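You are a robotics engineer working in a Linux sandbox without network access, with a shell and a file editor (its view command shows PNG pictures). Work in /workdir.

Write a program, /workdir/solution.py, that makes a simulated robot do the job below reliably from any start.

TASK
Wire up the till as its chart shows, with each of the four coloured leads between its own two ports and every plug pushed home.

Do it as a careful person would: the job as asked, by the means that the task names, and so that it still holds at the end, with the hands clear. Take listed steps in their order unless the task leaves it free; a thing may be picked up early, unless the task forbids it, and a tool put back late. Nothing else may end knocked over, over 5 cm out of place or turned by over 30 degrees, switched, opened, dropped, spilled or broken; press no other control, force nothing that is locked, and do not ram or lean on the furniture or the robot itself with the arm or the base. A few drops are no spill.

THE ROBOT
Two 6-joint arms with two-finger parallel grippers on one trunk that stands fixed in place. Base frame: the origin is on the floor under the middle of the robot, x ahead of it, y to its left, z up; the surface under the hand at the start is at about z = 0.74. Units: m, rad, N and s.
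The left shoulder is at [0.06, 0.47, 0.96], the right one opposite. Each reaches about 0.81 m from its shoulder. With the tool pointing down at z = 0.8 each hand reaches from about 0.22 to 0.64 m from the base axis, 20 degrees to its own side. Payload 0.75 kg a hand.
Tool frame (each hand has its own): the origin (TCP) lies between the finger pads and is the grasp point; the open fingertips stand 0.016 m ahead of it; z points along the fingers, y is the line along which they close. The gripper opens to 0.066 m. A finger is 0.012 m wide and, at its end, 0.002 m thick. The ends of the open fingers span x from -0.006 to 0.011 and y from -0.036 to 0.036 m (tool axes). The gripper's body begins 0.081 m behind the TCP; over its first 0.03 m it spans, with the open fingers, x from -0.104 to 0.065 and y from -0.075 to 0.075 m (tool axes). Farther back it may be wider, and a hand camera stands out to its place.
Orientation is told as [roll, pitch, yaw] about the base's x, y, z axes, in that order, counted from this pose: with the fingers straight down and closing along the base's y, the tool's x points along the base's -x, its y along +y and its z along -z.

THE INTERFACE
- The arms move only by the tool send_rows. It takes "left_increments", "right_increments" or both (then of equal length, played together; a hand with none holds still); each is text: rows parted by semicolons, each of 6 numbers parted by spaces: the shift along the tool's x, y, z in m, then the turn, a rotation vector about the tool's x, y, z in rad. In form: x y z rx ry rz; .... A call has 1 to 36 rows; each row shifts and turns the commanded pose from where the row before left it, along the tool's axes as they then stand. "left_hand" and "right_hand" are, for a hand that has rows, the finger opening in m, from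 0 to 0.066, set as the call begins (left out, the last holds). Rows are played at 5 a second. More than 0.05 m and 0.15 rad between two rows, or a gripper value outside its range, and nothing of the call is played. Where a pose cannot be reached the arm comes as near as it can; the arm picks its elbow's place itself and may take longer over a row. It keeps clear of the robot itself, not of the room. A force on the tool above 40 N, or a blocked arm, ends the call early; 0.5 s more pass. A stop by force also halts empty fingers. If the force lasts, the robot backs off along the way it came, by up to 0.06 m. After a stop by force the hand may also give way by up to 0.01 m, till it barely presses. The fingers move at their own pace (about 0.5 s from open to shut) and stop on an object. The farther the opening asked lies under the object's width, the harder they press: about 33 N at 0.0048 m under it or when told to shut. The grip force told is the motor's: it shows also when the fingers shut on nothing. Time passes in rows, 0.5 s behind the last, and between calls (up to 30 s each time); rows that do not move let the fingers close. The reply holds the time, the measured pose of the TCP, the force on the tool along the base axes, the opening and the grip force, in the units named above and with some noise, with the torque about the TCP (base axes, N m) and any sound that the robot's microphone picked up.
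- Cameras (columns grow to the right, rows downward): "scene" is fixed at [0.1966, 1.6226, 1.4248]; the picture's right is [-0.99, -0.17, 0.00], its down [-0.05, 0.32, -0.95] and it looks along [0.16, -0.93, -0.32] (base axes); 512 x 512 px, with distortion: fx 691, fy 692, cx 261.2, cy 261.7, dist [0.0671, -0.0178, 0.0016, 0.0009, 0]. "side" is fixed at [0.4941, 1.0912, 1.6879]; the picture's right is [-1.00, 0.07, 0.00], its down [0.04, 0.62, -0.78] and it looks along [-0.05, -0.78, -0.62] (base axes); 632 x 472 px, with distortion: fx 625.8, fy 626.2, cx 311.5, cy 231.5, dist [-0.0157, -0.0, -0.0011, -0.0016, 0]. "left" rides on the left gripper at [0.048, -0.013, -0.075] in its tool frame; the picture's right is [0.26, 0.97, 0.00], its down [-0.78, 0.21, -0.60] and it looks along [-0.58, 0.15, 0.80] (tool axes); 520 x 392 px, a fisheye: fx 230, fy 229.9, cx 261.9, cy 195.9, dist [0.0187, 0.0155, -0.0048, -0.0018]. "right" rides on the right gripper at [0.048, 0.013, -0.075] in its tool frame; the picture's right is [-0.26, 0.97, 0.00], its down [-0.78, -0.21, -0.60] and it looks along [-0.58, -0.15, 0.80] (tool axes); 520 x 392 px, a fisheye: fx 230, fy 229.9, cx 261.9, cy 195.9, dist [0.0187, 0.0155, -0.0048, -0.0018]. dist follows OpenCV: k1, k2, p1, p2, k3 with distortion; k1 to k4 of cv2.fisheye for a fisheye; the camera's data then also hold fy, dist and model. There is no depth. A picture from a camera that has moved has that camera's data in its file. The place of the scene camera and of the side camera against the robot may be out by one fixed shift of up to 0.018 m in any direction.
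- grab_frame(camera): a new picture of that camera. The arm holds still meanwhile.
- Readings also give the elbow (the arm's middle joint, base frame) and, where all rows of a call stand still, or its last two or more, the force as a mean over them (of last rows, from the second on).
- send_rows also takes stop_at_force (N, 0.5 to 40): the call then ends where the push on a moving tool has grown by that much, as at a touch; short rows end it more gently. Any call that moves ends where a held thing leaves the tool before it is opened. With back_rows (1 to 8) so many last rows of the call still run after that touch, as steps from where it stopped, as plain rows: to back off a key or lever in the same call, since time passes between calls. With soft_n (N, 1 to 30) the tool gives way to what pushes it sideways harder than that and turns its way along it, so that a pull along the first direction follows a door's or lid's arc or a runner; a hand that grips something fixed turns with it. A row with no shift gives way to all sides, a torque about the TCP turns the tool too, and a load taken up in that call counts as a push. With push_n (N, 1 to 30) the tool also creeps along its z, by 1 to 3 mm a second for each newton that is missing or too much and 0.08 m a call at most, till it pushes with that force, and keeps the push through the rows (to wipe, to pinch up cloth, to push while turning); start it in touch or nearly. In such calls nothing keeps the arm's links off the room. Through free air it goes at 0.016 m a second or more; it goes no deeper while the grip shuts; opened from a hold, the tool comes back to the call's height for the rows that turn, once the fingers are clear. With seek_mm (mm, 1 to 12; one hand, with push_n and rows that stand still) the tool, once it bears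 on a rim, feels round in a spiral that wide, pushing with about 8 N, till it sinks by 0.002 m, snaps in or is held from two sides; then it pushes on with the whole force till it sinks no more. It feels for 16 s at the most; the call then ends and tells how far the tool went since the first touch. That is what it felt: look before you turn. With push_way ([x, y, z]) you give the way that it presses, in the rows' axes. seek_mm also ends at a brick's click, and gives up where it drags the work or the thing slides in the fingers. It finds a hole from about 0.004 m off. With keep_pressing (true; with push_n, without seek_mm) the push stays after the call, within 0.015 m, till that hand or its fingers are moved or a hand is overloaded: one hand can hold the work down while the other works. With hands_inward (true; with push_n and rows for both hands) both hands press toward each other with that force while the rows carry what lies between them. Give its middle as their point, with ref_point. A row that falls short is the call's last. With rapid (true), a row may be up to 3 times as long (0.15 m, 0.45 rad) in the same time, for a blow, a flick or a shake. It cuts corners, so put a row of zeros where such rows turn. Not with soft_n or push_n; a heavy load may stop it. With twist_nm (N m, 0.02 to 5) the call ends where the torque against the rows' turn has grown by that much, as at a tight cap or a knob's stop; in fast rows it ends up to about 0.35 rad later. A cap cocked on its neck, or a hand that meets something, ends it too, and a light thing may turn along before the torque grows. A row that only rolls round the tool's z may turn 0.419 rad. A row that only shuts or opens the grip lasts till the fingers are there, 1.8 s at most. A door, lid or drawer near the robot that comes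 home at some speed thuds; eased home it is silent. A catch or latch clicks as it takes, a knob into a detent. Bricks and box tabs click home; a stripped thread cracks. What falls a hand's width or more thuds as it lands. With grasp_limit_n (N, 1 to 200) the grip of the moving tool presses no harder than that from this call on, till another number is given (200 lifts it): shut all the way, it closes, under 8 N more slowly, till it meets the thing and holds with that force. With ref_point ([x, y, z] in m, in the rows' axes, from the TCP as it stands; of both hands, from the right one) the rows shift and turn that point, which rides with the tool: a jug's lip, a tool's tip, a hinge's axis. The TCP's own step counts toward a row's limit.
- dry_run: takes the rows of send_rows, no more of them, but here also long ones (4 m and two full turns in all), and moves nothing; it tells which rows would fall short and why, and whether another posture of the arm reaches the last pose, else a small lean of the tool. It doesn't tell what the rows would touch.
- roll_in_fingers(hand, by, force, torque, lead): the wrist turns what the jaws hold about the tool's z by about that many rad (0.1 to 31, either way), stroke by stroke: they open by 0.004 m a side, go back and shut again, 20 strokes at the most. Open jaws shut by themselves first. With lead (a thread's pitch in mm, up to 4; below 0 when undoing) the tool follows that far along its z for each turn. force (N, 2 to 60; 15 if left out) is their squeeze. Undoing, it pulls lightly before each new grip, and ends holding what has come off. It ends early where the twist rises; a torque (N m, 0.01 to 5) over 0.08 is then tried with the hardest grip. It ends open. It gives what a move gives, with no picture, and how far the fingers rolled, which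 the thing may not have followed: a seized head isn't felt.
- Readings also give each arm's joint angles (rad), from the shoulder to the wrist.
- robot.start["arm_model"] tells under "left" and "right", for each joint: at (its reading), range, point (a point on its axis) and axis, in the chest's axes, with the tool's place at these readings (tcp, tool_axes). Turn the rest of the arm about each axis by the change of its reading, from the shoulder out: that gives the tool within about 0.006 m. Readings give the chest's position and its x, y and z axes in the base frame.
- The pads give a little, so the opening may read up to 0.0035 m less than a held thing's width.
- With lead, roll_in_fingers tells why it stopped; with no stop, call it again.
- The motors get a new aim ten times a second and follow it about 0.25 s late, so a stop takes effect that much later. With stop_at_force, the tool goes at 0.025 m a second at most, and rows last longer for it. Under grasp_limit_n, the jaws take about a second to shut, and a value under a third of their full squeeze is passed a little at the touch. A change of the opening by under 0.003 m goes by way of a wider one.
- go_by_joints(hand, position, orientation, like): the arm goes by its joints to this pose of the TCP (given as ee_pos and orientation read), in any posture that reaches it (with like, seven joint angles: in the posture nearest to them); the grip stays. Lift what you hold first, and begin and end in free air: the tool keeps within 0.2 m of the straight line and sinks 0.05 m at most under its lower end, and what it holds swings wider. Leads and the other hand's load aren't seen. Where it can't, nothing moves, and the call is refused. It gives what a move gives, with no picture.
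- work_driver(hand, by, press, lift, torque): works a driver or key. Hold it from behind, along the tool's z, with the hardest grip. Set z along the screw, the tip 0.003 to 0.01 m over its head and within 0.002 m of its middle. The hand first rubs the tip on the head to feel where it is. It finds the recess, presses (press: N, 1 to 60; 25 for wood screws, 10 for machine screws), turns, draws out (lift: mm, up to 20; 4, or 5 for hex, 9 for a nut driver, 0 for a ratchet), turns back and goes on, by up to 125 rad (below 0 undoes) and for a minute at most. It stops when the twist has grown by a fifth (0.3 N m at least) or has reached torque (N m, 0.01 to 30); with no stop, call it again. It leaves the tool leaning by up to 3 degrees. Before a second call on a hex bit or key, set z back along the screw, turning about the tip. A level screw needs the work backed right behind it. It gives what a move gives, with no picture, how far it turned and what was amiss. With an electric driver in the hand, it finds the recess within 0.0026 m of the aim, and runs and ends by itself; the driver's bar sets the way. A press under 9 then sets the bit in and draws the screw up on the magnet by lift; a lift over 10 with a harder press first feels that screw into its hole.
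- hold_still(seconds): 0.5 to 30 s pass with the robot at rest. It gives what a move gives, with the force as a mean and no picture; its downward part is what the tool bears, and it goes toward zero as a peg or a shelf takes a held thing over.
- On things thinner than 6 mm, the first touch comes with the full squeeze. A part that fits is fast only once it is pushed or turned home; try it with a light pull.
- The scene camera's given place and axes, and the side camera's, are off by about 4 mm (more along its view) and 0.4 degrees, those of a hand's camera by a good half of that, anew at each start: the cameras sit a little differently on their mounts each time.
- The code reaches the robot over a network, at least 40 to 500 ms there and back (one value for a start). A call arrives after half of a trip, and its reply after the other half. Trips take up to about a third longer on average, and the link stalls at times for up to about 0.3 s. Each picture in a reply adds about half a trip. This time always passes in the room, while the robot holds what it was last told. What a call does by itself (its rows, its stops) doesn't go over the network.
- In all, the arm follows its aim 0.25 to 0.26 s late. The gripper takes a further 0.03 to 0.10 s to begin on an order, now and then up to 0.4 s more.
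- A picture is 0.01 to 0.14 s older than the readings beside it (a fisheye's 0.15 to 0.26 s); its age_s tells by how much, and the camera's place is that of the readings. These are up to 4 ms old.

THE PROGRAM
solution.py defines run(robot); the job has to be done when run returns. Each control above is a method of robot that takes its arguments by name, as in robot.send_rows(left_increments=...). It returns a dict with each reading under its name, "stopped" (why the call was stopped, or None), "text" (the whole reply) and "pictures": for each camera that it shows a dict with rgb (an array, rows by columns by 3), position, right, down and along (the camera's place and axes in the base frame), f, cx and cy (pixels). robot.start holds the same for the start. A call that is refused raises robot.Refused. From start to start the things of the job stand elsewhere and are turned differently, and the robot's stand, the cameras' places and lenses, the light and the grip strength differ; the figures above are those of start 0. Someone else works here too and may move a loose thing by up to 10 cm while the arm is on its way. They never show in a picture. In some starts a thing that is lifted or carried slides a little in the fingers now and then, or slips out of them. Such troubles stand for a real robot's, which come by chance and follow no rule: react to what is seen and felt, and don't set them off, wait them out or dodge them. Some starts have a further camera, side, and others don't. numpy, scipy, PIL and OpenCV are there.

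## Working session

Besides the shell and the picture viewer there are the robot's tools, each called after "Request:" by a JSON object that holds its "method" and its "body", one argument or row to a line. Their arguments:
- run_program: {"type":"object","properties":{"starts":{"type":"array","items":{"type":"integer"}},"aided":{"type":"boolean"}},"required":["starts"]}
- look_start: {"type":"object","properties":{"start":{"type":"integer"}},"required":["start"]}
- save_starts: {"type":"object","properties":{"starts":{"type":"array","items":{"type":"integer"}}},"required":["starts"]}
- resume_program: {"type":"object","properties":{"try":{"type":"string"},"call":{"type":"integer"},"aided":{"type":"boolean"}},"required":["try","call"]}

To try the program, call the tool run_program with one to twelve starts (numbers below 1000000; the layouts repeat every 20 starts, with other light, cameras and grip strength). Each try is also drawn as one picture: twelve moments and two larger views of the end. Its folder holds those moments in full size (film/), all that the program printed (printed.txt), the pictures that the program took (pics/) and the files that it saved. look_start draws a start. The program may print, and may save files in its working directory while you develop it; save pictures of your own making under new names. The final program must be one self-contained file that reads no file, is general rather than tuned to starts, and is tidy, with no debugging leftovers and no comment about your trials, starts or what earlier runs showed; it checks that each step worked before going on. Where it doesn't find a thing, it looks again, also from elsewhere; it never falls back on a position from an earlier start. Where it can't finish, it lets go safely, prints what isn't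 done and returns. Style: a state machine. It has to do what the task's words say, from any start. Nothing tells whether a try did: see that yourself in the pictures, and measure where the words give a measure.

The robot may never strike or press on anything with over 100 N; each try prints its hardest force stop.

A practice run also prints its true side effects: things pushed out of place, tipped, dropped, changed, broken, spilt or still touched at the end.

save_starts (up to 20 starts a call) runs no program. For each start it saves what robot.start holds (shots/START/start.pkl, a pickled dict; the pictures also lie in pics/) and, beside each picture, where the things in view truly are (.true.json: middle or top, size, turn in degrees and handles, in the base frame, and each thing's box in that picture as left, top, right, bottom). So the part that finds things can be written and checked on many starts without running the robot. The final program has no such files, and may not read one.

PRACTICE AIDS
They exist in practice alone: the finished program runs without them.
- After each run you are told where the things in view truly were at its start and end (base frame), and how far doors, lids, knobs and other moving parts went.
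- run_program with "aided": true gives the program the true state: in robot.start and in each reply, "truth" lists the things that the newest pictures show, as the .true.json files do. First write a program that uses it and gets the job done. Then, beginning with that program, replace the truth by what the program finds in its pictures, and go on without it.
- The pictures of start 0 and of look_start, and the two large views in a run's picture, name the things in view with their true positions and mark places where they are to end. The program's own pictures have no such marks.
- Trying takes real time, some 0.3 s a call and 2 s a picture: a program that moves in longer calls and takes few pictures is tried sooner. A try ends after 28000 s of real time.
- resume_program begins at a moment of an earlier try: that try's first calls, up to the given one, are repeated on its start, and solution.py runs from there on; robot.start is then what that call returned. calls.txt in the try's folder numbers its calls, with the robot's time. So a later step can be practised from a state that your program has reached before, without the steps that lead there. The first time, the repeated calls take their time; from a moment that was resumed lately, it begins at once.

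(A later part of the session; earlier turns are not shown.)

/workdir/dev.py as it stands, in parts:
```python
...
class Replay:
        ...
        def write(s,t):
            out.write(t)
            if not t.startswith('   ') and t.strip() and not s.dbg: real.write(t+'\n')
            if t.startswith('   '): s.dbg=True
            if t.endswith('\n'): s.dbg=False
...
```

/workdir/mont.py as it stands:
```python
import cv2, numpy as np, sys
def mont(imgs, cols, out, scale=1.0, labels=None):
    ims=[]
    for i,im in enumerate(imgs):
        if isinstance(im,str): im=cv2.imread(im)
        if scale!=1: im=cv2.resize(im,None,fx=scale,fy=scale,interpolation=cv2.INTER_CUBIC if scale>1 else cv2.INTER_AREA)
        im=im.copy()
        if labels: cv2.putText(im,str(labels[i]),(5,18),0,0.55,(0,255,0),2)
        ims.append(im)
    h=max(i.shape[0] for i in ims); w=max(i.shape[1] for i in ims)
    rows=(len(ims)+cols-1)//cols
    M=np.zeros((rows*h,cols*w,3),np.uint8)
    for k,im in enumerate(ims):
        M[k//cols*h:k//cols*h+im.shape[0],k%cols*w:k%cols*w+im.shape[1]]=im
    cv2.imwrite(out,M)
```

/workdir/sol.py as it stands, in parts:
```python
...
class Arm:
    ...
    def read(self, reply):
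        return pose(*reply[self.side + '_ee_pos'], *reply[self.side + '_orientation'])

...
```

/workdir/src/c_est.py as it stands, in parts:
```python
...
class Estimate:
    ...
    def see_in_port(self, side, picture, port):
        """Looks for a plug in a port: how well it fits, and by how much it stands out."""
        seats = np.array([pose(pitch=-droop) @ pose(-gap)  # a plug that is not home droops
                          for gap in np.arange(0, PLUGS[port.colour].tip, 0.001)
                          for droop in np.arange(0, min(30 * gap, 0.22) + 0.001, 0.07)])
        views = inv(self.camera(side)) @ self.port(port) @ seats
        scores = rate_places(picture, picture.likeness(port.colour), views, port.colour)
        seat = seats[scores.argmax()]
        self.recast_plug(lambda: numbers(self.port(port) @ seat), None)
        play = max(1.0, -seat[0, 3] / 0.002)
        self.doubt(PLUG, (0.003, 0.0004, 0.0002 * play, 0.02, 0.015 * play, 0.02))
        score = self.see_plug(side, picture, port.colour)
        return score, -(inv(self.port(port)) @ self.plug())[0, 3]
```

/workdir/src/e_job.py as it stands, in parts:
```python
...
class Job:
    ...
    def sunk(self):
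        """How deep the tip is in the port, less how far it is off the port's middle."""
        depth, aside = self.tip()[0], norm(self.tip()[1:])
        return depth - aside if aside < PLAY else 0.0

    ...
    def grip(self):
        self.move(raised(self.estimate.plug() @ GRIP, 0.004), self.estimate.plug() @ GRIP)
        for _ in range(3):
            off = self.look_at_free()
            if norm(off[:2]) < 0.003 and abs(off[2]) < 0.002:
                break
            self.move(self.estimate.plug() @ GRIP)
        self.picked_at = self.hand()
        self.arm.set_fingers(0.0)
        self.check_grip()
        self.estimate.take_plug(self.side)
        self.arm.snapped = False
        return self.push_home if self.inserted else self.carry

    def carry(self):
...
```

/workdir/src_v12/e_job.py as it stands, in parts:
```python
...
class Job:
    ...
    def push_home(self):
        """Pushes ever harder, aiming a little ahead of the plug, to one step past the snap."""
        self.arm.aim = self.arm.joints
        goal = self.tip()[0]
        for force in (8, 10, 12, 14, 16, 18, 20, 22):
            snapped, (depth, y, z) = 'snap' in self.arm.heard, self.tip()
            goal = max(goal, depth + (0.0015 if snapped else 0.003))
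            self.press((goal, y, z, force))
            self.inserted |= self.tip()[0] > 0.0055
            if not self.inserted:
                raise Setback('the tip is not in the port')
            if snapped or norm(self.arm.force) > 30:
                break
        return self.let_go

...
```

```bash
cd /workdir && cat src/b_vision.py; cat t27.py; cat wrapf.py; cat faults.py
```

```text
# ----------------------------------------------------------------------------------- pictures

# Points of a body (its own axes) seen at pixels; only the error along each direction counts,
# and a direction's length is one over the pixel error to expect.
Sighting = namedtuple('Sighting', 'points pixels directions')


def ramp(value, low, high):
    return np.clip((value - low) / (high - low), 0, 1)


def chroma(rgb):
    """Red against blue, and green against both, whatever the brightness."""
    red, green, blue = np.moveaxis(rgb, -1, 0)
    return np.stack([red - blue, 2 * green - red - blue], -1) / (red + green + blue + 12)[..., None]


def balanced(rgb):
    """Takes out a camera's colour cast and exposure: the whitest things in view become neutral."""
    pixels = cv2.GaussianBlur(rgb, (0, 0), 1.5)[::3, ::3].reshape(-1, 3)
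    pixels = pixels[pixels.max(1) <= max(245, np.median(pixels.max(1)))]
    whiteness = pixels.min(1)
    return rgb * (210 / (pixels[whiteness >= np.percentile(whiteness, 95)].mean(0) + 1))


def sample(image, pixels):
    return cv2.remap(image, pixels.astype(np.float32), None, cv2.INTER_CUBIC)


def correlate(image, pattern):
    return cv2.matchTemplate(image, pattern, cv2.TM_CCOEFF_NORMED)


def summit(scores):
    """Offset (column, row) of the best score from the middle, to a fraction of a cell, or None."""
    row, column = np.unravel_index(np.argmax(scores), scores.shape)
    if not (0 < row < scores.shape[0] - 1 and 0 < column < scores.shape[1] - 1):
        return None
    s = scores[row - 1:row + 2, column - 1:column + 2]
    slope = np.array([s[1, 2] - s[1, 0], s[2, 1] - s[0, 1]]) / 2
    twist = (s[0, 2] + s[2, 0] - s[0, 0] - s[2, 2]) / 4
    bend = np.array([[2 * s[1, 1] - s[1, 0] - s[1, 2], twist],
                     [twist, 2 * s[1, 1] - s[0, 1] - s[2, 1]]])
    if np.linalg.eigvalsh(bend)[0] < 1e-3:
        return None
    return (column, row) + np.linalg.solve(bend, slope) - (np.array(scores.shape[::-1]) - 1) / 2


def centred(count):
    return (count - 1) / 2 - np.arange(count)


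class Picture:
    """One picture with its lens. A view is the pose of a body in the camera's axes."""

    def __init__(self, data):
        self.rgb = balanced(np.asarray(data['rgb'], np.float32))
        self.grey = cv2.cvtColor(self.rgb, cv2.COLOR_RGB2GRAY)
        self.camera = frame(data['position'],
                            square_axes([data['right'], data['down'], data['along']]))
        self.focal = np.array([data['f'], data.get('fy', data['f'])])
        self.centre = np.array([data['cx'], data['cy']])
        self.fisheye = data.get('model') == 'fisheye'
        self.bend = np.r_[1.0, data.get('dist', [])[:4 if self.fisheye else 2]][::-1]

    def pixels(self, view, points):
        seen = place(view, points)
        aside = np.hypot(seen[..., 0], seen[..., 1]) + 1e-12
        angle = np.arctan2(aside, seen[..., 2])
        radius = np.minimum(angle, 1.5) if self.fisheye else np.tan(np.minimum(angle, 0.8))
        scale = radius * np.polyval(self.bend, radius ** 2) / aside
        return seen[..., :2] * scale[..., None] * self.focal + self.centre

    def likeness(self, colour):
        """How much each pixel looks like a plug of that colour, from 0 to 1."""
        rgb = cv2.GaussianBlur(self.rgb, (0, 0), 0.8)
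        warm, green = np.moveaxis(chroma(rgb), -1, 0)
        if colour == 'red':
            return ramp(green, -0.08, -0.25)
        if colour == 'blue':
            return ramp(warm, -0.06, -0.22)
        if colour == 'yellow':
            return ramp(0.6 * warm + 0.8 * green, 0.2, 0.3)
        return (ramp(warm, 0.14, 0.07) * ramp(warm, -0.14, -0.08) * ramp(green, -0.12, -0.06)
                * ramp(rgb.sum(-1), 40, 160))

    def from_above(self, image, view, middle, size, cell):
        """The image laid out on a level plane; also the point under each cell."""
        ticks = [centred(round(length / cell)) * cell for length in size]
        x, y = np.meshgrid(*ticks, indexing='ij')
        points = np.stack([x, y, 0 * x], -1) + middle
        return sample(image, self.pixels(view, points)), points


def find_till(picture):
    """The till by the colours of its keys: (score, x, y, yaw) of its front face."""
    cell, best = 0.004, (0.0,)
    x, y = np.meshgrid(centred(33) * cell, centred(73) * cell, indexing='ij')
    column = np.floor(len(KEYS) / 2 - y / KEY_PITCH)
    pattern = np.zeros(x.shape + (2,), np.float32)
    for index, colour in enumerate(KEYS):
        pattern[(column == index) & (np.abs(x) < KEYS_DEPTH / 2)] = CHROMA[colour]
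    colours = chroma(cv2.GaussianBlur(picture.rgb, (0, 0), 1.0))
    for yaw in np.radians(np.arange(-24, 25, 6)):
        plane = pose(0.52, 0, BOARD_LEVEL + KEYS_MIDDLE[2], yaw=yaw)
        flat, points = picture.from_above(colours, inv(picture.camera) @ plane, 0, (0.7, 1.2), cell)
        flat += np.random.default_rng(0).normal(0, 0.02, flat.shape).astype(np.float32)
        _, score, _, (j, i) = cv2.minMaxLoc(correlate(flat, pattern))
        front = place(plane, points[i + len(x) // 2, j + len(x.T) // 2] - KEYS_MIDDLE)
        best = max(best, (score, front[0], front[1], yaw))
    return best


# ---------------------------------------------------------------------------------- lettering

def arc(x, y, width, height, start, end):
    angles = np.radians(np.linspace(start, end, 13))
    return list(zip(x + width * np.cos(angles), y + height * np.sin(angles)))


STEM = [(20, -9), (20, 109)]
GLYPHS = {  # capitals 100 high: advance in bold, advance in thin type, the strokes' middle lines
    ' ': (40.4, 40.4, []),
    'A': (105, 97, [[(11, -9), (52.5, 102), (94, -9)], [(27, 33), (78, 33)]]),
    'B': (105, 97, [STEM, [(20, 92), *arc(63, 72, 21, 20, 90, -90), (20, 52)],
                    [*arc(64, 30, 24, 22, 90, -90), (20, 8)]]),
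    'C': (105, 105, [arc(56, 50, 39.5, 43, 35, 325)]),
    'D': (105, 105, [STEM, [(20, 92), *arc(48, 50, 40.5, 42, 90, -90), (20, 8)]]),
    'E': (97, 97, [STEM, [(20, 92), (88, 92)], [(20, 51), (84, 51)], [(20, 8), (91, 8)]]),
    'I': (40.4, 40.4, [STEM]),
    'K': (105, 97, [STEM, [(24, 40), (92, 107)], [(46, 58), (97, -7)]]),
    'L': (88.8, 80.8, [STEM, [(20, 8), (84, 8)]]),
    'M': (121, 121, [[(19, -9), (19, 109)], [(21, 109), (60.5, 0), (100, 109)],
                     [(102, -9), (102, 109)]]),
    'N': (105, 105, [[(19, -9), (19, 109)], [(17, 108), (88, -8)], [(86, -9), (86, 109)]]),
    'O': (113, 113, [arc(56.5, 50, 40, 43, 0, 180), arc(56.5, 50, 40, 43, 180, 360)]),
    'P': (97, 97, [STEM, [(20, 92), *arc(56, 67.5, 25.5, 24.5, 90, -90), (20, 43)]]),
    'R': (105, 105, [STEM, [(20, 92), *arc(60, 69, 25, 23, 90, -90), (20, 46)],
                     [(63, 46), (95, -9)]]),
    'S': (97, 97, [arc(48, 72, 29, 21, 15, 250) + arc(47.5, 29, 33, 22, 70, -170)]),
    'T': (88.8, 88.8, [[(2, 92), (87, 92)], [(44.4, 92), (44.4, -9)]]),
    'U': (105, 105, [[(19, 109), *arc(52, 38, 33, 31, 180, 360), (85, 109)]]),
    'V': (97, 97, [[(8.5, 109), (48.5, -2), (88.5, 109)]]),
    'Y': (97, 97, [[(8, 109), (48.5, 45), (89, 109)], [(48.5, 47), (48.5, -9)]]),
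    '2': (80.8, 80.8, [[*arc(40, 71, 24, 22, 170, -35), (20, 22), (13, 8)], [(5, 8), (75, 8)]]),
    '4': (80.8, 80.8, [[(57, -9), (57, 109)], [(57, 102), (9, 31)], [(2, 28), (80, 28)]]),
}
KERNING = {'AT': -10.8, 'TA': -10.8, 'AY': -13.3}

Print = namedtuple('Print', 'text y z height bold ink')  # a line of text on a device's face


def label_of(port):
    return Print(port.label, port.y + 0.00017, LABEL_Z, port.label_height, True,
                 DEVICES[port.device].ink)


def prints_on(name):
    device = DEVICES[name]
    return ([label_of(port) for port in CHART if port.device == name]
            + [Print(name, 0.00017, NAME_Z, device.name_height, False, device.ink)])


@lru_cache(None)
def typeset(printed, cell, blur):
    """The line as an image, and the column of each letter's middle."""
    fine, lefts, width = 8, [], 0.0
    advances = [GLYPHS[letter][0 if printed.bold else 1] for letter in printed.text]
    for index, advance in enumerate(advances):
        lefts.append(width)
        width += advance + KERNING.get(printed.text[index:index + 2], 0)
    scale = printed.height / 100 / cell
    size = np.round(np.array([width, 100]) * scale + 0.005 / cell).astype(int)
    image = np.zeros(size[::-1] * fine, np.uint8)
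    pen, stretch = ((10.3, 8.2), 1.0) if printed.bold else ((6.8, 5.6), 1.05)
    for letter, left, advance in zip(printed.text, lefts, advances):
        for stroke in GLYPHS[letter][2]:
            path = ((np.array(stroke) - (0, 50)) * (advance / GLYPHS[letter][0], -stretch)
                    + (left - width / 2, 0))
            for a, b in zip(path[:-1], path[1:]):
                along = 0.8 * (b - a) / (norm(b - a) + 1e-9)
                across = np.array([-along[1], along[0]]) / 0.8 * pen
                a, b = a - along, b + along
                corners = np.array([a + across, b + across, b - across, a - across])
                corners = (corners * scale + size / 2) * fine - 0.5
                cv2.fillConvexPoly(image, np.round(16 * corners).astype(np.int32), 255, shift=4)
    image[np.abs(centred(len(image))) > 50.5 * scale * fine] = 0
    image = cv2.resize(np.float32(image) * printed.ink, size.tolist(), interpolation=cv2.INTER_AREA)
    middles = [size[0] / 2 + (left + (advance - width) / 2) * scale
               for letter, left, advance in zip(printed.text, lefts, advances) if letter != ' ']
    return cv2.GaussianBlur(image, (0, 0), blur / cell), middles


def face_points(rows, columns, cell):
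    z, y = np.meshgrid(centred(rows) * cell, centred(columns) * cell, indexing='ij')
    return np.stack([0 * y, y, z], -1)


def point_sighting(points, pixels, errors):
    """A Sighting in which both of each pixel's coordinates count."""
    points, pixels = np.reshape(points, (-1, 3)), np.reshape(pixels, (-1, 2))
    directions = np.eye(2) / np.reshape(errors, (-1, 1, 1)) * np.ones((len(points), 1, 1))
    return Sighting(points.repeat(2, 0), pixels.repeat(2, 0), directions.reshape(-1, 2))


def find_word(picture, view, printed):
    """Searches a wide part of the picture for a whole label: (score, Sighting of its corners)."""
    cell, best = 0.001, (0.0, None)
    pattern, _ = typeset(printed, cell, 0.0008)
    grid = face_points(len(pattern) + 110, len(pattern.T) + 260, cell)
    corners = np.array([(0, y, z) for y in (-0.025, 0, 0.025) for z in (-0.005, 0.005)])
    middle = np.array([0, printed.y, printed.z])
    grey = cv2.GaussianBlur(picture.grey, (0, 0), 0.7)
    for scale in 1.06 ** np.arange(-7, 8):
        for roll in (-0.07, 0.0, 0.07):
            warp = view @ frame(middle, scale * turn((roll, 0, 0)))
            flat = sample(grey, picture.pixels(warp, grid))
            _, score, _, (j, i) = cv2.minMaxLoc(correlate(flat, pattern))
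            if score > best[0]:
                pixels = picture.pixels(warp, corners + np.array([0, 130 - j, 55 - i]) * cell)
                best = score, point_sighting(corners + middle, pixels, 1.0)
    return best


def match_letters(picture, view, prints, reach, cell):
    """For each legible letter on a device: its place, and its scores at shifts of up to reach."""
    margin, eye = round(reach / cell), inv(view)[:3, 3]
    for printed in prints:
        middle = np.array([0, printed.y, printed.z])
        if printed.height * picture.focal[0] * -eye[0] / norm(middle - eye) ** 2 < 4.5:
            continue
        pattern, columns = typeset(printed, cell, 0.0006)
        rows, width = pattern.shape
        grid = face_points(rows + 2 * margin, width + 2 * margin, cell) + middle
        flat = sample(picture.grey, picture.pixels(view, grid))
        half = printed.height / cell * (0.65 if printed.bold else 1.3)
        for column in columns if printed.bold else columns[1::2]:
            a, b = max(0, int(column - half)), min(width, int(column + half) + 1)
            yield (middle + (0, (width / 2 - column) * cell, 0),
                   correlate(flat[:, a:b + 2 * margin], pattern[:, a:b]))


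def find_shift(picture, view, prints):
    """The shift along a device's face on which its labels' letters agree, else none, as a pose."""
    cell, votes = 0.0006, np.zeros((1, 1))
    for _, scores in match_letters(picture, view, [p for p in prints if p.bold], 0.024, cell):
        votes = votes + cv2.blur(cv2.dilate(ramp(scores, 0.6, 0.9), np.ones((5, 5))), (3, 3))
    row, column = np.unravel_index(np.argmax(votes), votes.shape)
    shift = centred(len(votes))[[column, row]] * cell
    return pose(0, *shift) if votes.max() > 1.6 else pose()


def find_letters(picture, view, prints, reach):
    """Finds single letters on a device within reach of where they are expected."""
    cell, points, pixels, errors = 0.0004, [], [], []
    for point, scores in match_letters(picture, view, prints, reach, cell):
        offset = summit(scores)
        if offset is not None and scores.max() > 0.75:
            points.append(point)
            pixels.append(picture.pixels(view, point - np.r_[0, offset] * cell))
            errors.append(0.1 + 1.2 * (1 - scores.max()))
    return point_sighting(points, pixels, errors)


# ----------------------------------------------------------------------------------- outlines

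def plug_box(colour):
    """Middle and half sizes of a plug's body, less its rounding."""
    half = np.array([PLUG_LENGTH, PLUGS[colour].width, PLUG_HEIGHT]) / 2
    return np.array([-PLUG_LENGTH / 2, 0, 0]), half - PLUG_ROUNDING


def plug_outline(view, colour, held=False):
    """The edges of a plug's body that bound it in this view, as (start, end, outward)."""
    middle, half = plug_box(colour)
    eye, edges = inv(view)[:3, 3] - middle, []
    for along, a, b in ((0, 1, 2), (1, 2, 0), (2, 0, 1)):
        for sign_a, sign_b in ((1, 1), (1, -1), (-1, 1), (-1, -1)):
            if held and along == 0 and sign_a * eye[1] > 0:
                continue  # a finger covers it
            if (sign_a * eye[a] > half[a]) != (sign_b * eye[b] > half[b]):
                corner, reach = np.zeros(3), np.zeros(3)
                corner[a], corner[b], reach[along] = sign_a * half[a], sign_b * half[b], half[along]
                outward = np.cross(reach, eye - corner)
                outward *= np.sign(outward @ corner) / norm(outward)
                centre = middle + corner + PLUG_ROUNDING * outward
                edges.append((centre - reach, centre + reach, outward))
    return edges


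def finger_outline():
    """The edges that bound the open fingers' ends as their camera sees them, in the hand's axes."""
    corners = np.array([(-0.0141, 0.0444, 0.008), (-0.0096, 0.0327, -0.0164),
                        (0.0003, 0.0324, -0.0158), (0.0093, 0.0348, 0.010)])
    outwards = np.array([(-0.9, 0.4, -0.3), (0, -0.7, -0.7), (0.7, -0.7, 0)])
    return [(corners[k] * mirror, corners[k + 1] * mirror, outwards[k] * mirror)
            for mirror in ((1, 1, 1), (1, -1, 1)) for k in range(3)]


def find_edges(picture, view, edges, reach, inside, error):
    """Finds straight edges within reach pixels; inside maps what the body looks like."""
    points, pixels, directions = [], [], []
    steps = np.arange(-reach - 3, reach + 3.1, 0.5)
    for start, end, outward in edges:
        length = norm(np.diff(picture.pixels(view, [start, end]), axis=0))
        pieces = int(np.clip(length // 8, 1, 4))
        for part in np.linspace(0.04, 0.96, 5 * pieces).reshape(pieces, 5):
            on_edge = start + part[:, None] * (end - start)
            seen = picture.pixels(view, on_edge)
            normal = (seen[-1] - seen[0])[::-1] * (1, -1)
            outside = picture.pixels(view, on_edge[2] + 0.001 * outward) - seen[2]
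            normal *= np.sign(normal @ outside) / (norm(normal) + 1e-9)
            across = seen[:, None] + steps[:, None] * normal
            profile = sample(picture.rgb, across).mean(0)
            profile = profile - 0.5 * profile.mean(1, keepdims=True)
            like = sample(inside, across).mean(0)
            change = norm(profile[5:-3] - profile[3:-5], axis=1)
            merit = (change * (0.15 + like[:-8]) * (1.3 - like[8:])
                     * np.exp(-(steps[4:-4] / reach) ** 2))
            k = 2 + np.argmax(merit[2:-2])
            k += np.argmax(change[k - 1:k + 2]) - 1
            before, peak, after = change[k - 1:k + 2]
            if peak > 2.5 and peak > max(before, after) and like[k] > 0.1:
                offset = steps[k + 4] + 0.25 * (after - before) / (2 * peak - before - after)
                points.append(on_edge[2])
                pixels.append(seen[2] + offset * normal)
                directions.append(normal / (error + 2.5 / peak))
    return Sighting(np.reshape(points, (-1, 3)), np.reshape(pixels, (-1, 2)),
                    np.reshape(directions, (-1, 2)))


def rate_places(picture, like, views, colour):
    """How well a plug fits the picture in each of some views that differ little, from 0 to 1.

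    Each edge of its outline needs the plug's colour on the inside and something else outside.
    """
    views = np.array(views)
    axes, origins = views[:, :3, :3].swapaxes(1, 2), views[:, None, :3, 3]
    reference = views[len(views) // 2]
    gap = 1.5 * norm(reference[:3, 3]) / picture.focal[0]
    supports, lengths = [], []
    for start, end, outward in plug_outline(reference, colour):
        on_edge = np.linspace(start, end, 19)[1::2]
        inner, outer = (picture.pixels(np.eye(4), points @ axes + origins)
                        for points in (on_edge - gap * outward, on_edge + gap * outward))
        within, without = sample(picture.rgb, inner), sample(picture.rgb, outer)
        contrast = norm(within - without, axis=-1) / (norm(within + without, axis=-1) + 40)
        within, without = sample(like, inner), sample(like, outer)
        step = 2 * ramp(contrast, 0.02, 0.22) + ramp(within - without, 0, 0.7)
        supports.append((ramp(within, 0, 0.6) * step).mean(1) / 3)
        lengths.append(norm(np.diff(picture.pixels(reference, [start, end]), axis=0)))
    return np.exp(np.average(np.log(np.array(supports) + 0.1), 0, np.clip(lengths, 6, 30))) - 0.1


def find_lying(picture, view, colour, middle, size):
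    """Plugs that lie on a part of the board, whose pose is view: [(score, pose), ...]."""
    cell, like, half = 0.001, picture.likeness(colour), pose(PLUG_LENGTH / 2)
    flat, points = picture.from_above(like, view, (*middle, PLUG_HEIGHT / 2), size, cell)
    thick, rays = cv2.blur(flat, (15, 15)), place(view, points)
    clear = rays[..., 2] > 0.5 * norm(rays, axis=-1)  # the fisheye's rim has colour fringes
    blobs = (thick - 0.6 * cv2.blur(flat, (61, 61))) * clear
    shifts = [(x, y) for x in np.linspace(-0.009, 0.009, 7) for y in np.linspace(-0.006, 0.006, 5)]
    lead = [[(-x, y, -0.003) for y in np.linspace(-0.012, 0.012, 13)] for x in (0.052, 0.06, 0.068)]
    found = []
    for _ in range(6):
        _, most, _, (j, i) = cv2.minMaxLoc(blobs)
        if most < 0.4:
            break
        near = (norm(points - points[i, j], axis=-1) < 0.025) * np.maximum(thick - 0.35, 0) ** 2
        where = pose(*np.tensordot(near, points, 2) / near.sum()) @ half
        cv2.circle(blobs, (j, i), 30, 0, -1)
        for yaws, scale in ((np.arange(-180, 180, 12), 1.0), (np.arange(-12, 13, 3), 0.3)):
            best, score, about = -1, 0, where @ inv(half)
            for yaw in np.radians(yaws):
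                turned = about @ pose(yaw=yaw) @ half
                tried = [turned @ frame((scale * x, scale * y, 0), np.eye(3)) for x, y in shifts]
                scores = rate_places(picture, like, view @ np.array(tried), colour)
                chosen = tried[scores.argmax()]
                behind = sample(like, picture.pixels(view @ chosen, lead)).max(1).mean()
                merit = scores.max() + 0.15 * behind + 0.02 * chosen[0, 0]
                if merit > best:
                    best, score, where = merit, scores.max(), chosen
        found.append((score, where))
    return found

# see_in_port, old and new, on logged pictures: starts from the logged port view
import sys,pickle,re,glob,numpy as np,rp,dev
from numpy.linalg import inv
New=rp.load('sol.py'); Old=rp.load('solution_v13.py')
TIP=dict(red=10,grey=9,blue=9,yellow=13)
def one(S,pic,portview,colour):
    E=S.Estimate.__new__(S.Estimate); E.holder=None; E.state=np.zeros(46); E.covariance=np.eye(46)*1e-12
    cam=inv(portview); E.camera=lambda side:cam; E.port=lambda p:S.pose()
    sc,gap=E.see_in_port('x',S.Picture(pic),S.Port(colour,0,0,0,0)); return sc,gap*1000,np.degrees(E.state[S.PLUG[4]])
rows=[]
for d in sorted(sum([glob.glob('runs/'+a) for a in sys.argv[1:]],[])):
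    L=pickle.load(open(d+'/log.pkl','rb')); T={}
    for l in open(d+'/trace.txt'):
        m=re.search(r'^ *(\d+) .*see_in_port.*TRUE \[(.*?)\] \[(.*?)\]',l)
        if m: T[int(m.group(1))]=np.array((m.group(2)+' '+m.group(3)).split(),float)
    for s in pickle.load(open(d+'/snaps.pkl','rb')):
        if s['tag']!='see_in_port' or s['n'] not in T: continue
        pic=dev.unpack(L[s['n']][2])['pictures'][s['side']]; t=T[s['n']]
        inn=abs(t[2])<4 and t[0]>0
        rows.append((inn,TIP[s['colour']]-t[0],t[3],*one(Old,pic,s['port'],s['colour']),*one(New,pic,s['port'],s['colour'])))
R=np.array(rows); np.set_printoptions(precision=2,suppress=True,linewidth=200)
out=R[R[:,0]==0]; home=R[(R[:,0]==1)&(R[:,1]<1.2)&(abs(R[:,2])<4)]; part=R[(R[:,0]==1)&((R[:,1]>=1.2)|(abs(R[:,2])>=4))]
print('empty',len(out),'max score old/new',out[:,3].max(),out[:,6].max())
print('home',len(home),'min score',home[:,3].min(),home[:,6].min(),'gap old',np.percentile(home[:,4],[0,50,95,99,100]),'new',np.percentile(home[:,7],[0,50,95,99,100]))
print(part[:,1:].round(1))
import sys, importlib.util, shutil
sys.path.insert(0,'/workdir')
import dev, faults
def run(robot):
    shutil.copy('/workdir/sol.py','sol_used.py')
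    spec=importlib.util.spec_from_file_location('sol_used','sol_used.py'); S=importlib.util.module_from_spec(spec); spec.loader.exec_module(S); S.DEBUG=1
    dev.traced(S,robot,open('trace.txt','w'),hook=faults.hook_for(S,robot,['half','stop','half'],3))
"""dev: troubles made by the robot itself, to practise the recovery"""
import numpy as np
from numpy.linalg import inv,norm
def hook_for(S,robot,kinds,count):
    seed=int(np.asarray(robot.start['pictures']['left']['rgb'])[::7,::7].sum())
    rng=np.random.default_rng(seed)
    plan={S.CHART[i]:kinds[k%len(kinds)] for k,i in enumerate(rng.permutation(8)[:count])}
    def hook(job,R,P,wrap):
        looks={}
        def drop(j):
            looks[j.port]=looks.get(j.port,0)+1
            k=plan.get(j.port)
            if k=='drop%d'%looks[j.port]:
                del plan[j.port]; P('FAULT',k,j.port.colour,j.port.label)
                j.arm.set_fingers(0.035); j.arm.set_fingers(0.0)
        def shift(j):
            if plan.get(j.port)!='move' or j.inserted: return
            del plan[j.port]
            back=j.hand(); pl=j.estimate.plug(); port=j.estimate.port(j.port)
            others=[np.array(t['centre']) for k,v in R.truth.items() if 'plug' in k for t in v]
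            others=[o for o in others if norm(o[:2]-pl[:2,3])>.03]
            for _ in range(300):
                a,r=rng.uniform(0,6.283),rng.uniform(.02,.1)
                new=S.pose(r*np.cos(a),r*np.sin(a))@pl@S.pose(yaw=rng.uniform(-.6,.6))
                if new[0,3]<port[0,3]-.025 and new[0,3]>.31 and all(norm(o[:2]-new[:2,3])>.05 for o in others) and j.arm.reaches([new@S.GRIP]): break
            P('FAULT move',j.port.colour,j.port.label,S.difference(pl,new)[[0,1,5]]*[1000,1000,57.3])
            j.move(S.raised(pl@S.GRIP,.004),pl@S.GRIP); j.arm.set_fingers(0.0)
            j.move(S.raised(pl@S.GRIP,.025),S.raised(new@S.GRIP,.025),S.raised(new@S.GRIP,.003))
            j.arm.set_fingers(S.NARROW); j.move(S.raised(new@S.GRIP,.04),back)
        def kid(kind,xmax):
            def f(j):
                if plan.get(j.port)!=kind: return
                del plan[j.port]
                while 1:
                    a,r=rng.uniform(0,6.283),rng.uniform(.02,.1); d=np.array([r*np.cos(a),r*np.sin(a),rng.uniform(-.15,.15)])
                    if -.06<d[0]<xmax: break
                P('FAULT',kind,j.port.colour,j.port.label,d*[1000,1000,57.3]); j.estimate.state[S.STAND[j.port.device]]+=d
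            return f
        def ram(kind):
            def f(j):
                if plan.get(j.port)!=kind: return
                del plan[j.port]; P('FAULT',kind,j.port.colour,j.port.label)
                if kind=='down': j.arm.send([S.raised(j.arm.command,-.004*k) for k in range(1,25)])
                if kind=='face':
                    j.move(j.hand_for(-.004,0,.012)); c=j.arm.command
                    j.arm.send([S.pose(.003*k)@c for k in range(1,16)])
                    raise S.Setback('no stop came')
            return f
        def half(j):
            if plan.get(j.port)!='half': return
            del plan[j.port]; P('FAULT half',j.port.colour,j.port.label); j.inserted=True; j.arm.relax(); raise S.Setback('left half in')
        def stop(j):
            if plan.get(j.port)!='stop': return
            del plan[j.port]; P('FAULT stop',j.port.colour,j.port.label); c=j.arm.command
            j.arm.send([S.pose(.002*k)@c for k in range(1,8)]); raise S.Setback('no stop came')
        wrap(S.Job,'push_home',before=half); wrap(S.Job,'let_go',before=stop)
        wrap(S.Job,'carry',before=ram('down')); wrap(S.Job,'enter',before=ram('face'))
        wrap(S.Job,'inspect_port',before=kid('kid0',.05)); wrap(S.Job,'carry',before=kid('kid1',.005))
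        wrap(S.Job,'look_at_held',before=drop); wrap(S.Job,'grip',before=shift)
    return hook
```

```bash
cd /workdir && cat tr.sh; ls runs | tail -12; ls runs/026_start318; grep -n "FAULT\|no longer\|slid too" runs/026_start318/trace.txt | head -20; cat vf.py
```

```text
#!/bin/bash
# tr.sh run from to [pattern to drop]
awk -v a=$2 -v b=$3 '{ if ($1 ~ /^[0-9]+$/ && $2 ~ /^[0-9.]+$/) n=$1; if (n>=a && n<=b) print }' runs/$1/trace.txt | grep -v -E "${4:-XXXX}" | sed -e 's/  */ /g' -e 's/\[ /[/g' -e 's/ \]/]/g' -e 's/^ *\([0-9]*\) [0-9.]* /\1 /' -e 's/heard: //g' | cut -c1-200
023_start1331
024_start1331
025_start115
025_start1331
025_start246
025_start73
025_start884
025_start96
026_start115
026_start212
026_start318
026_start459
__pycache__
calls.txt
film
film.png
log.pkl
pics
printed.txt
snaps.pkl
sol_used.py
solution.py
trace.txt
93: 46  66.7 FAULT half yellow SCANNER
202:carry: the plug has slid too far in the fingers
339:170 240.5 FAULT stop grey PRINTER
459:235 320.2 FAULT half red 24 V IN
477:reach_for_plug: the plug is no longer where it was
491:reach_for_plug: the plug is no longer where it was
505:reach_for_plug: the plug is no longer where it was
523:grip: the plug is no longer where it was
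537:reach_for_plug: the plug is no longer where it was
import sys,pickle,dev,cv2,glob
from mont import mont
ims=[];lab=[]
for arg in sys.argv[1:]:
    run,ns=arg.split(':'); d=glob.glob('runs/'+run)[0]; L=pickle.load(open(d+'/log.pkl','rb'))
    for n in map(int,ns.split(',')):
        while L[n][0]!='grab_frame': n+=1
        p=list(dev.unpack(L[n][2])['pictures'].values())[0]; ims.append(cv2.rotate((255*(p['rgb'][...,::-1]/255)**.8).astype('uint8'),cv2.ROTATE_180)); lab.append('%s:%d'%(run,n))
mont(ims,3,'v/a.png',0.9,lab)
```

```bash
cd /workdir && sed -n 450,545p runs/026_start318/trace.txt | sed -e 's/  */ /g' | cut -c1-220; python vf.py 026_start318:238,242,246
```

```text
230 313.4 == line_up
231 315.6 move off [ 1. 1. 0.1 0.2 -0. -0.1] tip [-5. 1. 0.1] [ 0.2 -0. -0.1] TRUE [-7. 0. 0.] [ 0. 0.] F [-5.2 3.3 1.6] op 0.0128 
232 315.6 letters 6 jump [ 0.4 -0.3 0. ]
 steady 0.73 slid 0.73 [ 0.2 0. -0.3 2.2 -0.9 -0.1]
232 315.6 follow_plug 0.73 tip [-5.1 0.7 -0. ] [-0.1 0.3 0.1] TRUE [-7. 0. 0.] [ 0. 0.] own [-0.9 0.3 0.1 -0.4 0.4 0.1]
233 317.4 move off [-0.2 0.7 0.3 -0.2 0.1 0.1] tip [-4.3 0.7 0.2] [-0.2 0.1 0.1] TRUE [-7. 0. 0.] [ 0. 0.] F [-4.3 3.9 2.6] op 0.0128 
234 318.4 move off [-0.4 0.5 0.3 -0.1 0.1 0.1] tip [-3.4 0.5 0.2] [-0.1 0.1 0.1] TRUE [-6. 0. 0.] [ 0. 0.] F [-6.1 3.1 2.9] op 0.0128 
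234 318.4 == enter
235 320.2 press [ 4. 0. 0. 8.] tip [ 4.7 0.2 0.2] [ 0.1 0.1 -0. ] TRUE [ 2. 0. -0.4] [ 1. 0.] F [-10.4 2.3 2.2] 
235 320.2 FAULT half red 24 V IN
push_home: left half in
236 321.2 == recover left red 24 V IN
238 324.1 move off [ 0.2 1.9 -0.8 0.2 -0.1 0.2] F [ 5.7 -4.2 -4.7] op 0.0402 
238 324.1 == next_port
238 324.1 == inspect_port left red 24 V IN
239 326.0 move off [ 1.6 0.1 2.2 -0.3 0.1 0.3] F [ 5.4 -4.7 -3.9] op 0.0658 
 spot 24 V IN 0.96 strain 0.4 letters 5 [ 0. 0.1 0.1 0.3 0.1 0.8 0.1 0.2 0.4 0.2]
240 326.0 spot True [485.7 237.1 -2.8]
240 326.0 letters 8 jump [-0. -0.1 -0.1]
240 326.0 see_in_port [0.8138, 0.0089] tip [ 1. -0.4 -2.8] [ 0.2 -3.9 2.9] TRUE [ 0.9 0.4 -0.2] [-23. 6.] 
240 326.0 == reach_for_plug
241 328.7 move off [-1.3 0.4 0.6 -0.1 0. -0.3] F [-6.1 3.8 3. ] op 0.04 
242 328.7 letters 11 jump [-0.7 0.1 -0.4]
242 328.7 see_in_port [0.3597, 0.0038] tip [ 6. -0.1 0.6] [ 0.3 -10.5 3.9] TRUE [ 0.9 0.4 -0.2] [-23. 6.] own [ 5.9 -0.7 -23.4 0.2 -6.9 1.3]
243 330.6 move off [-1.4 0.7 -2.4 0. 0.4 0.4] F [ 1.7 -1.2 2.4] op 0.04 
244 330.6 letters 12 jump [ 0. -0.1 -0.1]
244 330.6 see_in_port [0.2295, 0.0027] tip [ 7.1 0.5 0.8] [ -0.6 -10.7 4.4] TRUE [ 0.9 0.4 -0.2] [-23. 6.] own [ -1.2 -0.3 -22.6 -0.8 -0.7 0.1]
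reach_for_plug: the plug is no longer where it was
244 330.6 == recover left red 24 V IN
246 333.9 move off [ 0.7 -0.8 0.8 0.3 0. -0. ] F [ 4.2 -4.5 -4.8] op 0.04 
246 333.9 == next_port
246 333.9 == inspect_port left red 24 V IN
247 335.8 move off [-0.4 -0. 0.7 -0.1 0. 0.2] F [ 3.4 -5.3 -4.2] op 0.0659 
 spot 24 V IN 0.94 strain 0.7 letters 5 [ 0.1 0.2 0. 0. 0.1 1.3 0.2 0.6 0.2 0.2]
248 335.8 spot True [485.7 237.1 -2.6]
248 335.8 letters 9 jump [ 0.1 -0.1 -0.2]
248 335.8 see_in_port [0.8202, 0.0089] tip [ 1.1 -0.4 -2.8] [ 0.2 -3.7 2.9] TRUE [ 0.9 0.4 -0.2] [-23. 6.] 
248 335.8 == reach_for_plug
249 338.7 move off [ 1.5 -0.7 1.5 -0. -0.1 -0.3] F [-5.5 3.5 2.6] op 0.0402 
250 338.7 letters 11 jump [-0.7 -0.2 -0.6]
250 338.7 see_in_port [0.267, 0.0027] tip [ 7.1 0.2 0.6] [ -0. -10. 4.] TRUE [ 0.9 0.4 -0.2] [-23. 6.] own [ 4.2 1.2 -23.9 -0. -6.6 1.5]
reach_for_plug: the plug is no longer where it was
250 338.7 == recover left red 24 V IN
252 342.1 move off [ 0.7 1.7 -0.9 0.6 0.3 0.3] F [ 5.6 -3.7 -3.7] op 0.0402 
252 342.1 == next_port
252 342.1 == inspect_port left red 24 V IN
253 344.0 move off [ 0.3 1.5 1.2 -0. -0.2 0.4] F [ 5.5 -2.9 -3.7] op 0.0661 
 spot 24 V IN 0.97 strain 0.7 letters 5 [ 0. 0.3 0. 0.3 0.1 0.7 0.2 0.1 0.3 0. ]
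254 344.0 spot True [485.7 237.1 -2.6]
254 344.0 letters 6 jump [-0. 0.1 -0.1]
254 344.0 see_in_port [0.869, 0.0074] tip [ 2.6 -0.3 -2.8] [ 0.1 -5.1 3.4] TRUE [ 0.9 0.4 -0.2] [-23. 6.] 
254 344.0 == reach_for_plug
255 346.9 move off [-0.2 -1.8 -1.9 -0.1 0. -0.2] F [-5.5 3.6 2.9] op 0.0403 
256 346.9 letters 9 jump [-0.6 -0.5 -0.3]
256 346.9 see_in_port [0.2295, 0.0035] tip [ 6.3 0.5 0.8] [ -0.4 -10.6 4.3] TRUE [ 0.9 0.4 -0.2] [-23. 6.] own [ 3.1 2.6 -20.4 -0.3 -5.7 1.2]
reach_for_plug: the plug is no longer where it was
256 346.9 == recover left red 24 V IN
258 350.4 move off [-2.4 2.6 -3.3 0.2 0.3 -0.1] F [ 5. -3.9 -4.9] op 0.0403 
258 350.4 == next_port
258 350.4 == inspect_port left red 24 V IN
259 352.2 move off [ 1.2 0.4 1.6 -0.2 -0.4 0.5] F [ 5.3 -3.6 -3.2] op 0.0661 
 spot 24 V IN 0.92 strain 0.5 letters 5 [ 0.2 0.4 0.2 0.2 0.2 1.3 0.3 0.6 0.1 0. ]
260 352.2 spot True [485.7 237.1 -2.4]
260 352.2 letters 7 jump [ 0.2 -0.1 -0.2]
260 352.2 see_in_port [0.8704, 0.0069] tip [ 3. -0.3 -2.8] [ 0.1 -5.3 3.5] TRUE [ 0.9 0.4 -0.2] [-23. 6.] 
260 352.2 == reach_for_plug
261 355.2 move off [ 0.8 0.3 0.1 -0. -0.3 -0.1] F [-4.7 3.7 2.1] op 0.0401 
262 355.2 letters 12 jump [-0.6 0.5 -0.1]
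262 355.2 see_in_port [0.3036, 0.0034] tip [ 6.4 0.1 0.7] [ -0. -10.6 4.1] TRUE [ 0.9 0.4 -0.2] [-23. 6.] own [ 1.6 -0.6 -22.7 0. -5.3 0.7]
262 355.2 == grip
263 357.2 move off [-0.5 1.6 0.4 -0.1 0.1 0.2] F [ 0.7 0.5 3.5] op 0.0401 
264 357.2 letters 5 jump [ 0. -0.7 -0.2]
264 357.2 see_in_port [0.1747, 0.0049] tip [ 5. -0.1 -0.2] [-0.6 -4.4 1.9] TRUE [ 0.9 0.4 -0.2] [-23. 6.] own [-0.7 -0.8 -0.2 -0.7 6.2 -2.2]
grip: the plug is no longer where it was
264 357.2 == recover left red 24 V IN
266 360.4 move off [ 2. -0.3 -1.3 0.1 -0.2 -0. ] F [ 5.3 -4.8 -4.6] op 0.0401 
266 360.4 == next_port
266 360.4 == inspect_port left red 24 V IN
267 362.3 move off [ 1.5 0. 2.5 -0.1 -0.5 -0.1] F [ 3.6 -4.3 -5.8] op 0.0661 
 spot 24 V IN 0.96 strain 0.2 letters 5 [ 0. 0.2 0.1 0.2 0.2 1.1 0.3 0.4 0.4 0.1]
268 362.3 spot True [485.8 237. -2.5]
268 362.3 letters 8 jump [ 0. -0.1 -0.2]
268 362.3 see_in_port [0.554, 0.0049] tip [ 4.8 -0.3 0.3] [ 0.2 -12. 2.9] TRUE [ 0.9 0.4 -0.2] [-23. 6.] 
268 362.3 == reach_for_plug
269 365.1 move off [-0.6 0.6 -0.7 -0.2 0.3 -0.1] F [-3.6 3.6 3.4] op 0.0402 
270 365.1 letters 12 jump [-0.3 0.4 0.2]
270 365.1 see_in_port [0.279, 0.0026] tip [ 7.2 0.3 0.8] [ -0.6 -10.2 4.2] TRUE [ 0.9 0.4 -0.2] [-23. 6.] own [ -1.3 -0.5 -23.5 -0.3 1.2 1.3]
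reach_for_plug: the plug is no longer where it was
270 365.1 == recover left red 24 V IN
272 368.6 move off [ 0.8 1.2 0.2 0. 0.2 0.2] F [ 4.2 -3.7 -5. ] op 0.0402 
272 368.6 == next_port
272 368.6 == inspect_port left red 24 V OUT
273 370.8 move off [-0.5 -0.2 3.6 -0.4 -0.6 0. ] F [ 4.5 -4. -5.2] op 0.0659 
 spot 24 V OUT 0.92 strain 0.8 letters 6 [ 0.4 0.3 0.2 0.4 0.5 0.3 0.4 0.1 0.3 0.1 0.2 0.1]
274 370.8 spot True [487.2 386.9 -7.3]
274 370.8 letters 10 jump [-0.3 0.2 0.3]
```

View /workdir/v/a.png

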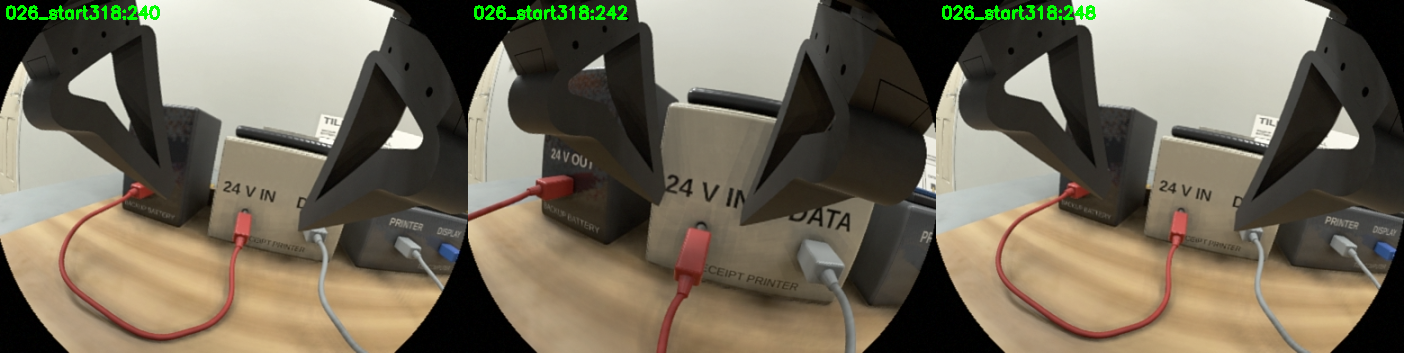

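```bash
cd /workdir && python - <<'P'
p='src/c_est.py'; s=open(p).read()
s=s.replace("""                          for droop in np.arange(0, min(30 * gap, 0.22) + 0.001, 0.07)])""","""                          for droop in np.arange(0, min(6000 * gap ** 2, 0.5) + 0.001, 0.07)])""")
open(p,'w').write(s)
p='src/e_job.py'; s=open(p).read()
s=s.replace("""        return self.push_home if self.inserted else self.carry
""","""        if not self.inserted:
            return self.carry
        return self.push_home if self.sunk() > 0.004 else self.line_up
""")
open(p,'w').write(s)
P
cp sol.py sol_v14.py; sh build.sh; sed -e "s/solution_v13.py/sol_v14.py/" t27.py > t28.py; time python t28.py '026_*' '025_*'
```

```text
empty 81 max score old/new 0.09195445282344084 0.10932439986220474
home 168 min score 0.4397530595221648 0.4397530595221648 gap old [-2.13 -0.21  0.6   1.06  1.39] new [-2.13 -0.21  0.6   1.15  1.39]
[[  5.9  -8.    0.8   5.   -9.6   0.8   5.   -9.6]
 [  5.9  -8.    0.6   5.1  -7.9   0.6   5.6 -12. ]
 [  5.9  -8.    0.8   5.3  -8.4   0.8   5.3  -8.4]
 [  5.9  -8.    0.6   5.   -8.7   0.6   5.   -8.7]
 [  5.9  -8.    0.6   5.   -8.3   0.5   4.5 -14.8]
 [  5.9  -8.    0.7   3.8  -9.    0.7   3.8  -9. ]
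 [  5.9  -8.    0.8   3.4  -8.4   0.8   3.4  -8.4]
 [  5.9  -8.    0.8   4.1  -8.    0.8   4.1  -8. ]
 [  5.9  -8.    0.8   5.3  -8.5   0.8   5.3  -8.5]
 [  5.9  -8.    0.5   5.1  -8.1   0.5   5.1  -8.1]
 [  5.9  -8.    0.8   5.4  -8.3   0.8   5.4  -8.3]
 [  5.9  -8.    0.6   4.8  -9.    0.6   4.8  -9. ]
 [  5.9  -8.    0.8   5.3  -8.4   0.8   5.3  -8.4]
 [  5.9  -8.    0.6   4.7  -9.5   0.6   4.7  -9.5]
 [  5.9  -8.    0.6   4.9  -8.6   0.6   4.9  -8.6]
 [  6.5   0.    0.9   7.4   0.5   0.9   6.9   0.4]
 [  6.5   0.    0.9   7.3   0.7   0.9   7.3   0.7]
 [  6.5   0.    0.7   7.6   0.6   0.7   7.6   0.6]
 [  5.5  -1.    0.5   5.9  -0.1   0.5   6.6   0.2]
 [  5.5  -1.    0.4   6.6  -2.5   0.4   6.6  -2.5]
 [  5.5  -1.    0.4   5.1   0.2   0.4   5.1   0.2]
 [  5.5   0.    0.8   5.4   0.1   0.8   5.4   0.1]
 [  5.5   0.    0.8   5.5  -0.7   0.8   5.7  -0.7]
 [  5.5   0.    0.8   6.1   1.1   0.8   6.1   1.1]
 [  5.5   0.    0.8   5.9  -0.8   0.8   5.9  -0.8]
 [  5.5   0.    0.8   6.1  -0.4   0.8   6.1  -0.4]
 [  5.5   0.    0.8   6.6   0.2   0.8   6.6   0.2]
 [  5.5   0.    0.8   5.9   0.8   0.8   5.9   0.8]
 [  6.5   1.    0.9   5.9  -0.4   0.9   5.9  -0.4]
 [  6.5   1.    0.9   6.9   0.9   0.9   6.9   0.9]
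 [  6.5   1.    0.8   7.2   0.7   0.8   7.2   0.7]
 [  9.1 -23.    0.8   8.8  -3.8   0.8   5.  -25. ]
 [  9.1 -23.    0.4   2.7 -11.9   0.7   5.8 -25.7]
 [  9.1 -23.    0.2   2.7 -10.6   0.7   4.6 -27.9]
 [  9.1 -23.    0.8   8.8  -3.9   0.8   4.3 -25.8]
 [  9.1 -23.    0.2   3.   -9.8   0.7   5.7 -26.2]
 [  9.1 -23.    0.6   4.  -12.2   0.8   5.3 -25.5]
 [  9.1 -23.    0.2   3.5 -10.6   0.7   4.8 -27.7]
 [  9.1 -23.    0.9   6.9  -5.3   0.8   5.3 -26.1]
 [  9.1 -23.    0.3   3.4 -10.7   0.7   5.6 -26.6]
 [  9.1 -23.    0.2   5.1  -4.4   0.7   4.4 -26.8]
 [  9.1 -23.    0.6   3.8 -13.    0.8   5.2 -25.1]
 [  9.1 -23.    0.3   2.6 -10.2   0.7   5.4 -26.1]
 [  6.5   1.    0.8   5.1  -0.1   0.8   5.1  -0.1]
 [  6.5   1.    0.9   6.    0.4   0.9   6.    0.4]
 [  6.5   1.    0.8   5.7   1.3   0.8   5.7   1.3]
 [  5.5  -1.    0.5   5.9  -0.2   0.5   5.9  -0.2]
 [  5.5  -1.    0.5   6.1  -1.4   0.4   5.9  -1.5]
 [  5.5  -1.    0.5   5.1  -0.3   0.5   5.1  -0.3]]
real	1m4.830s
user	1m4.209s
sys	0m1.049s
```

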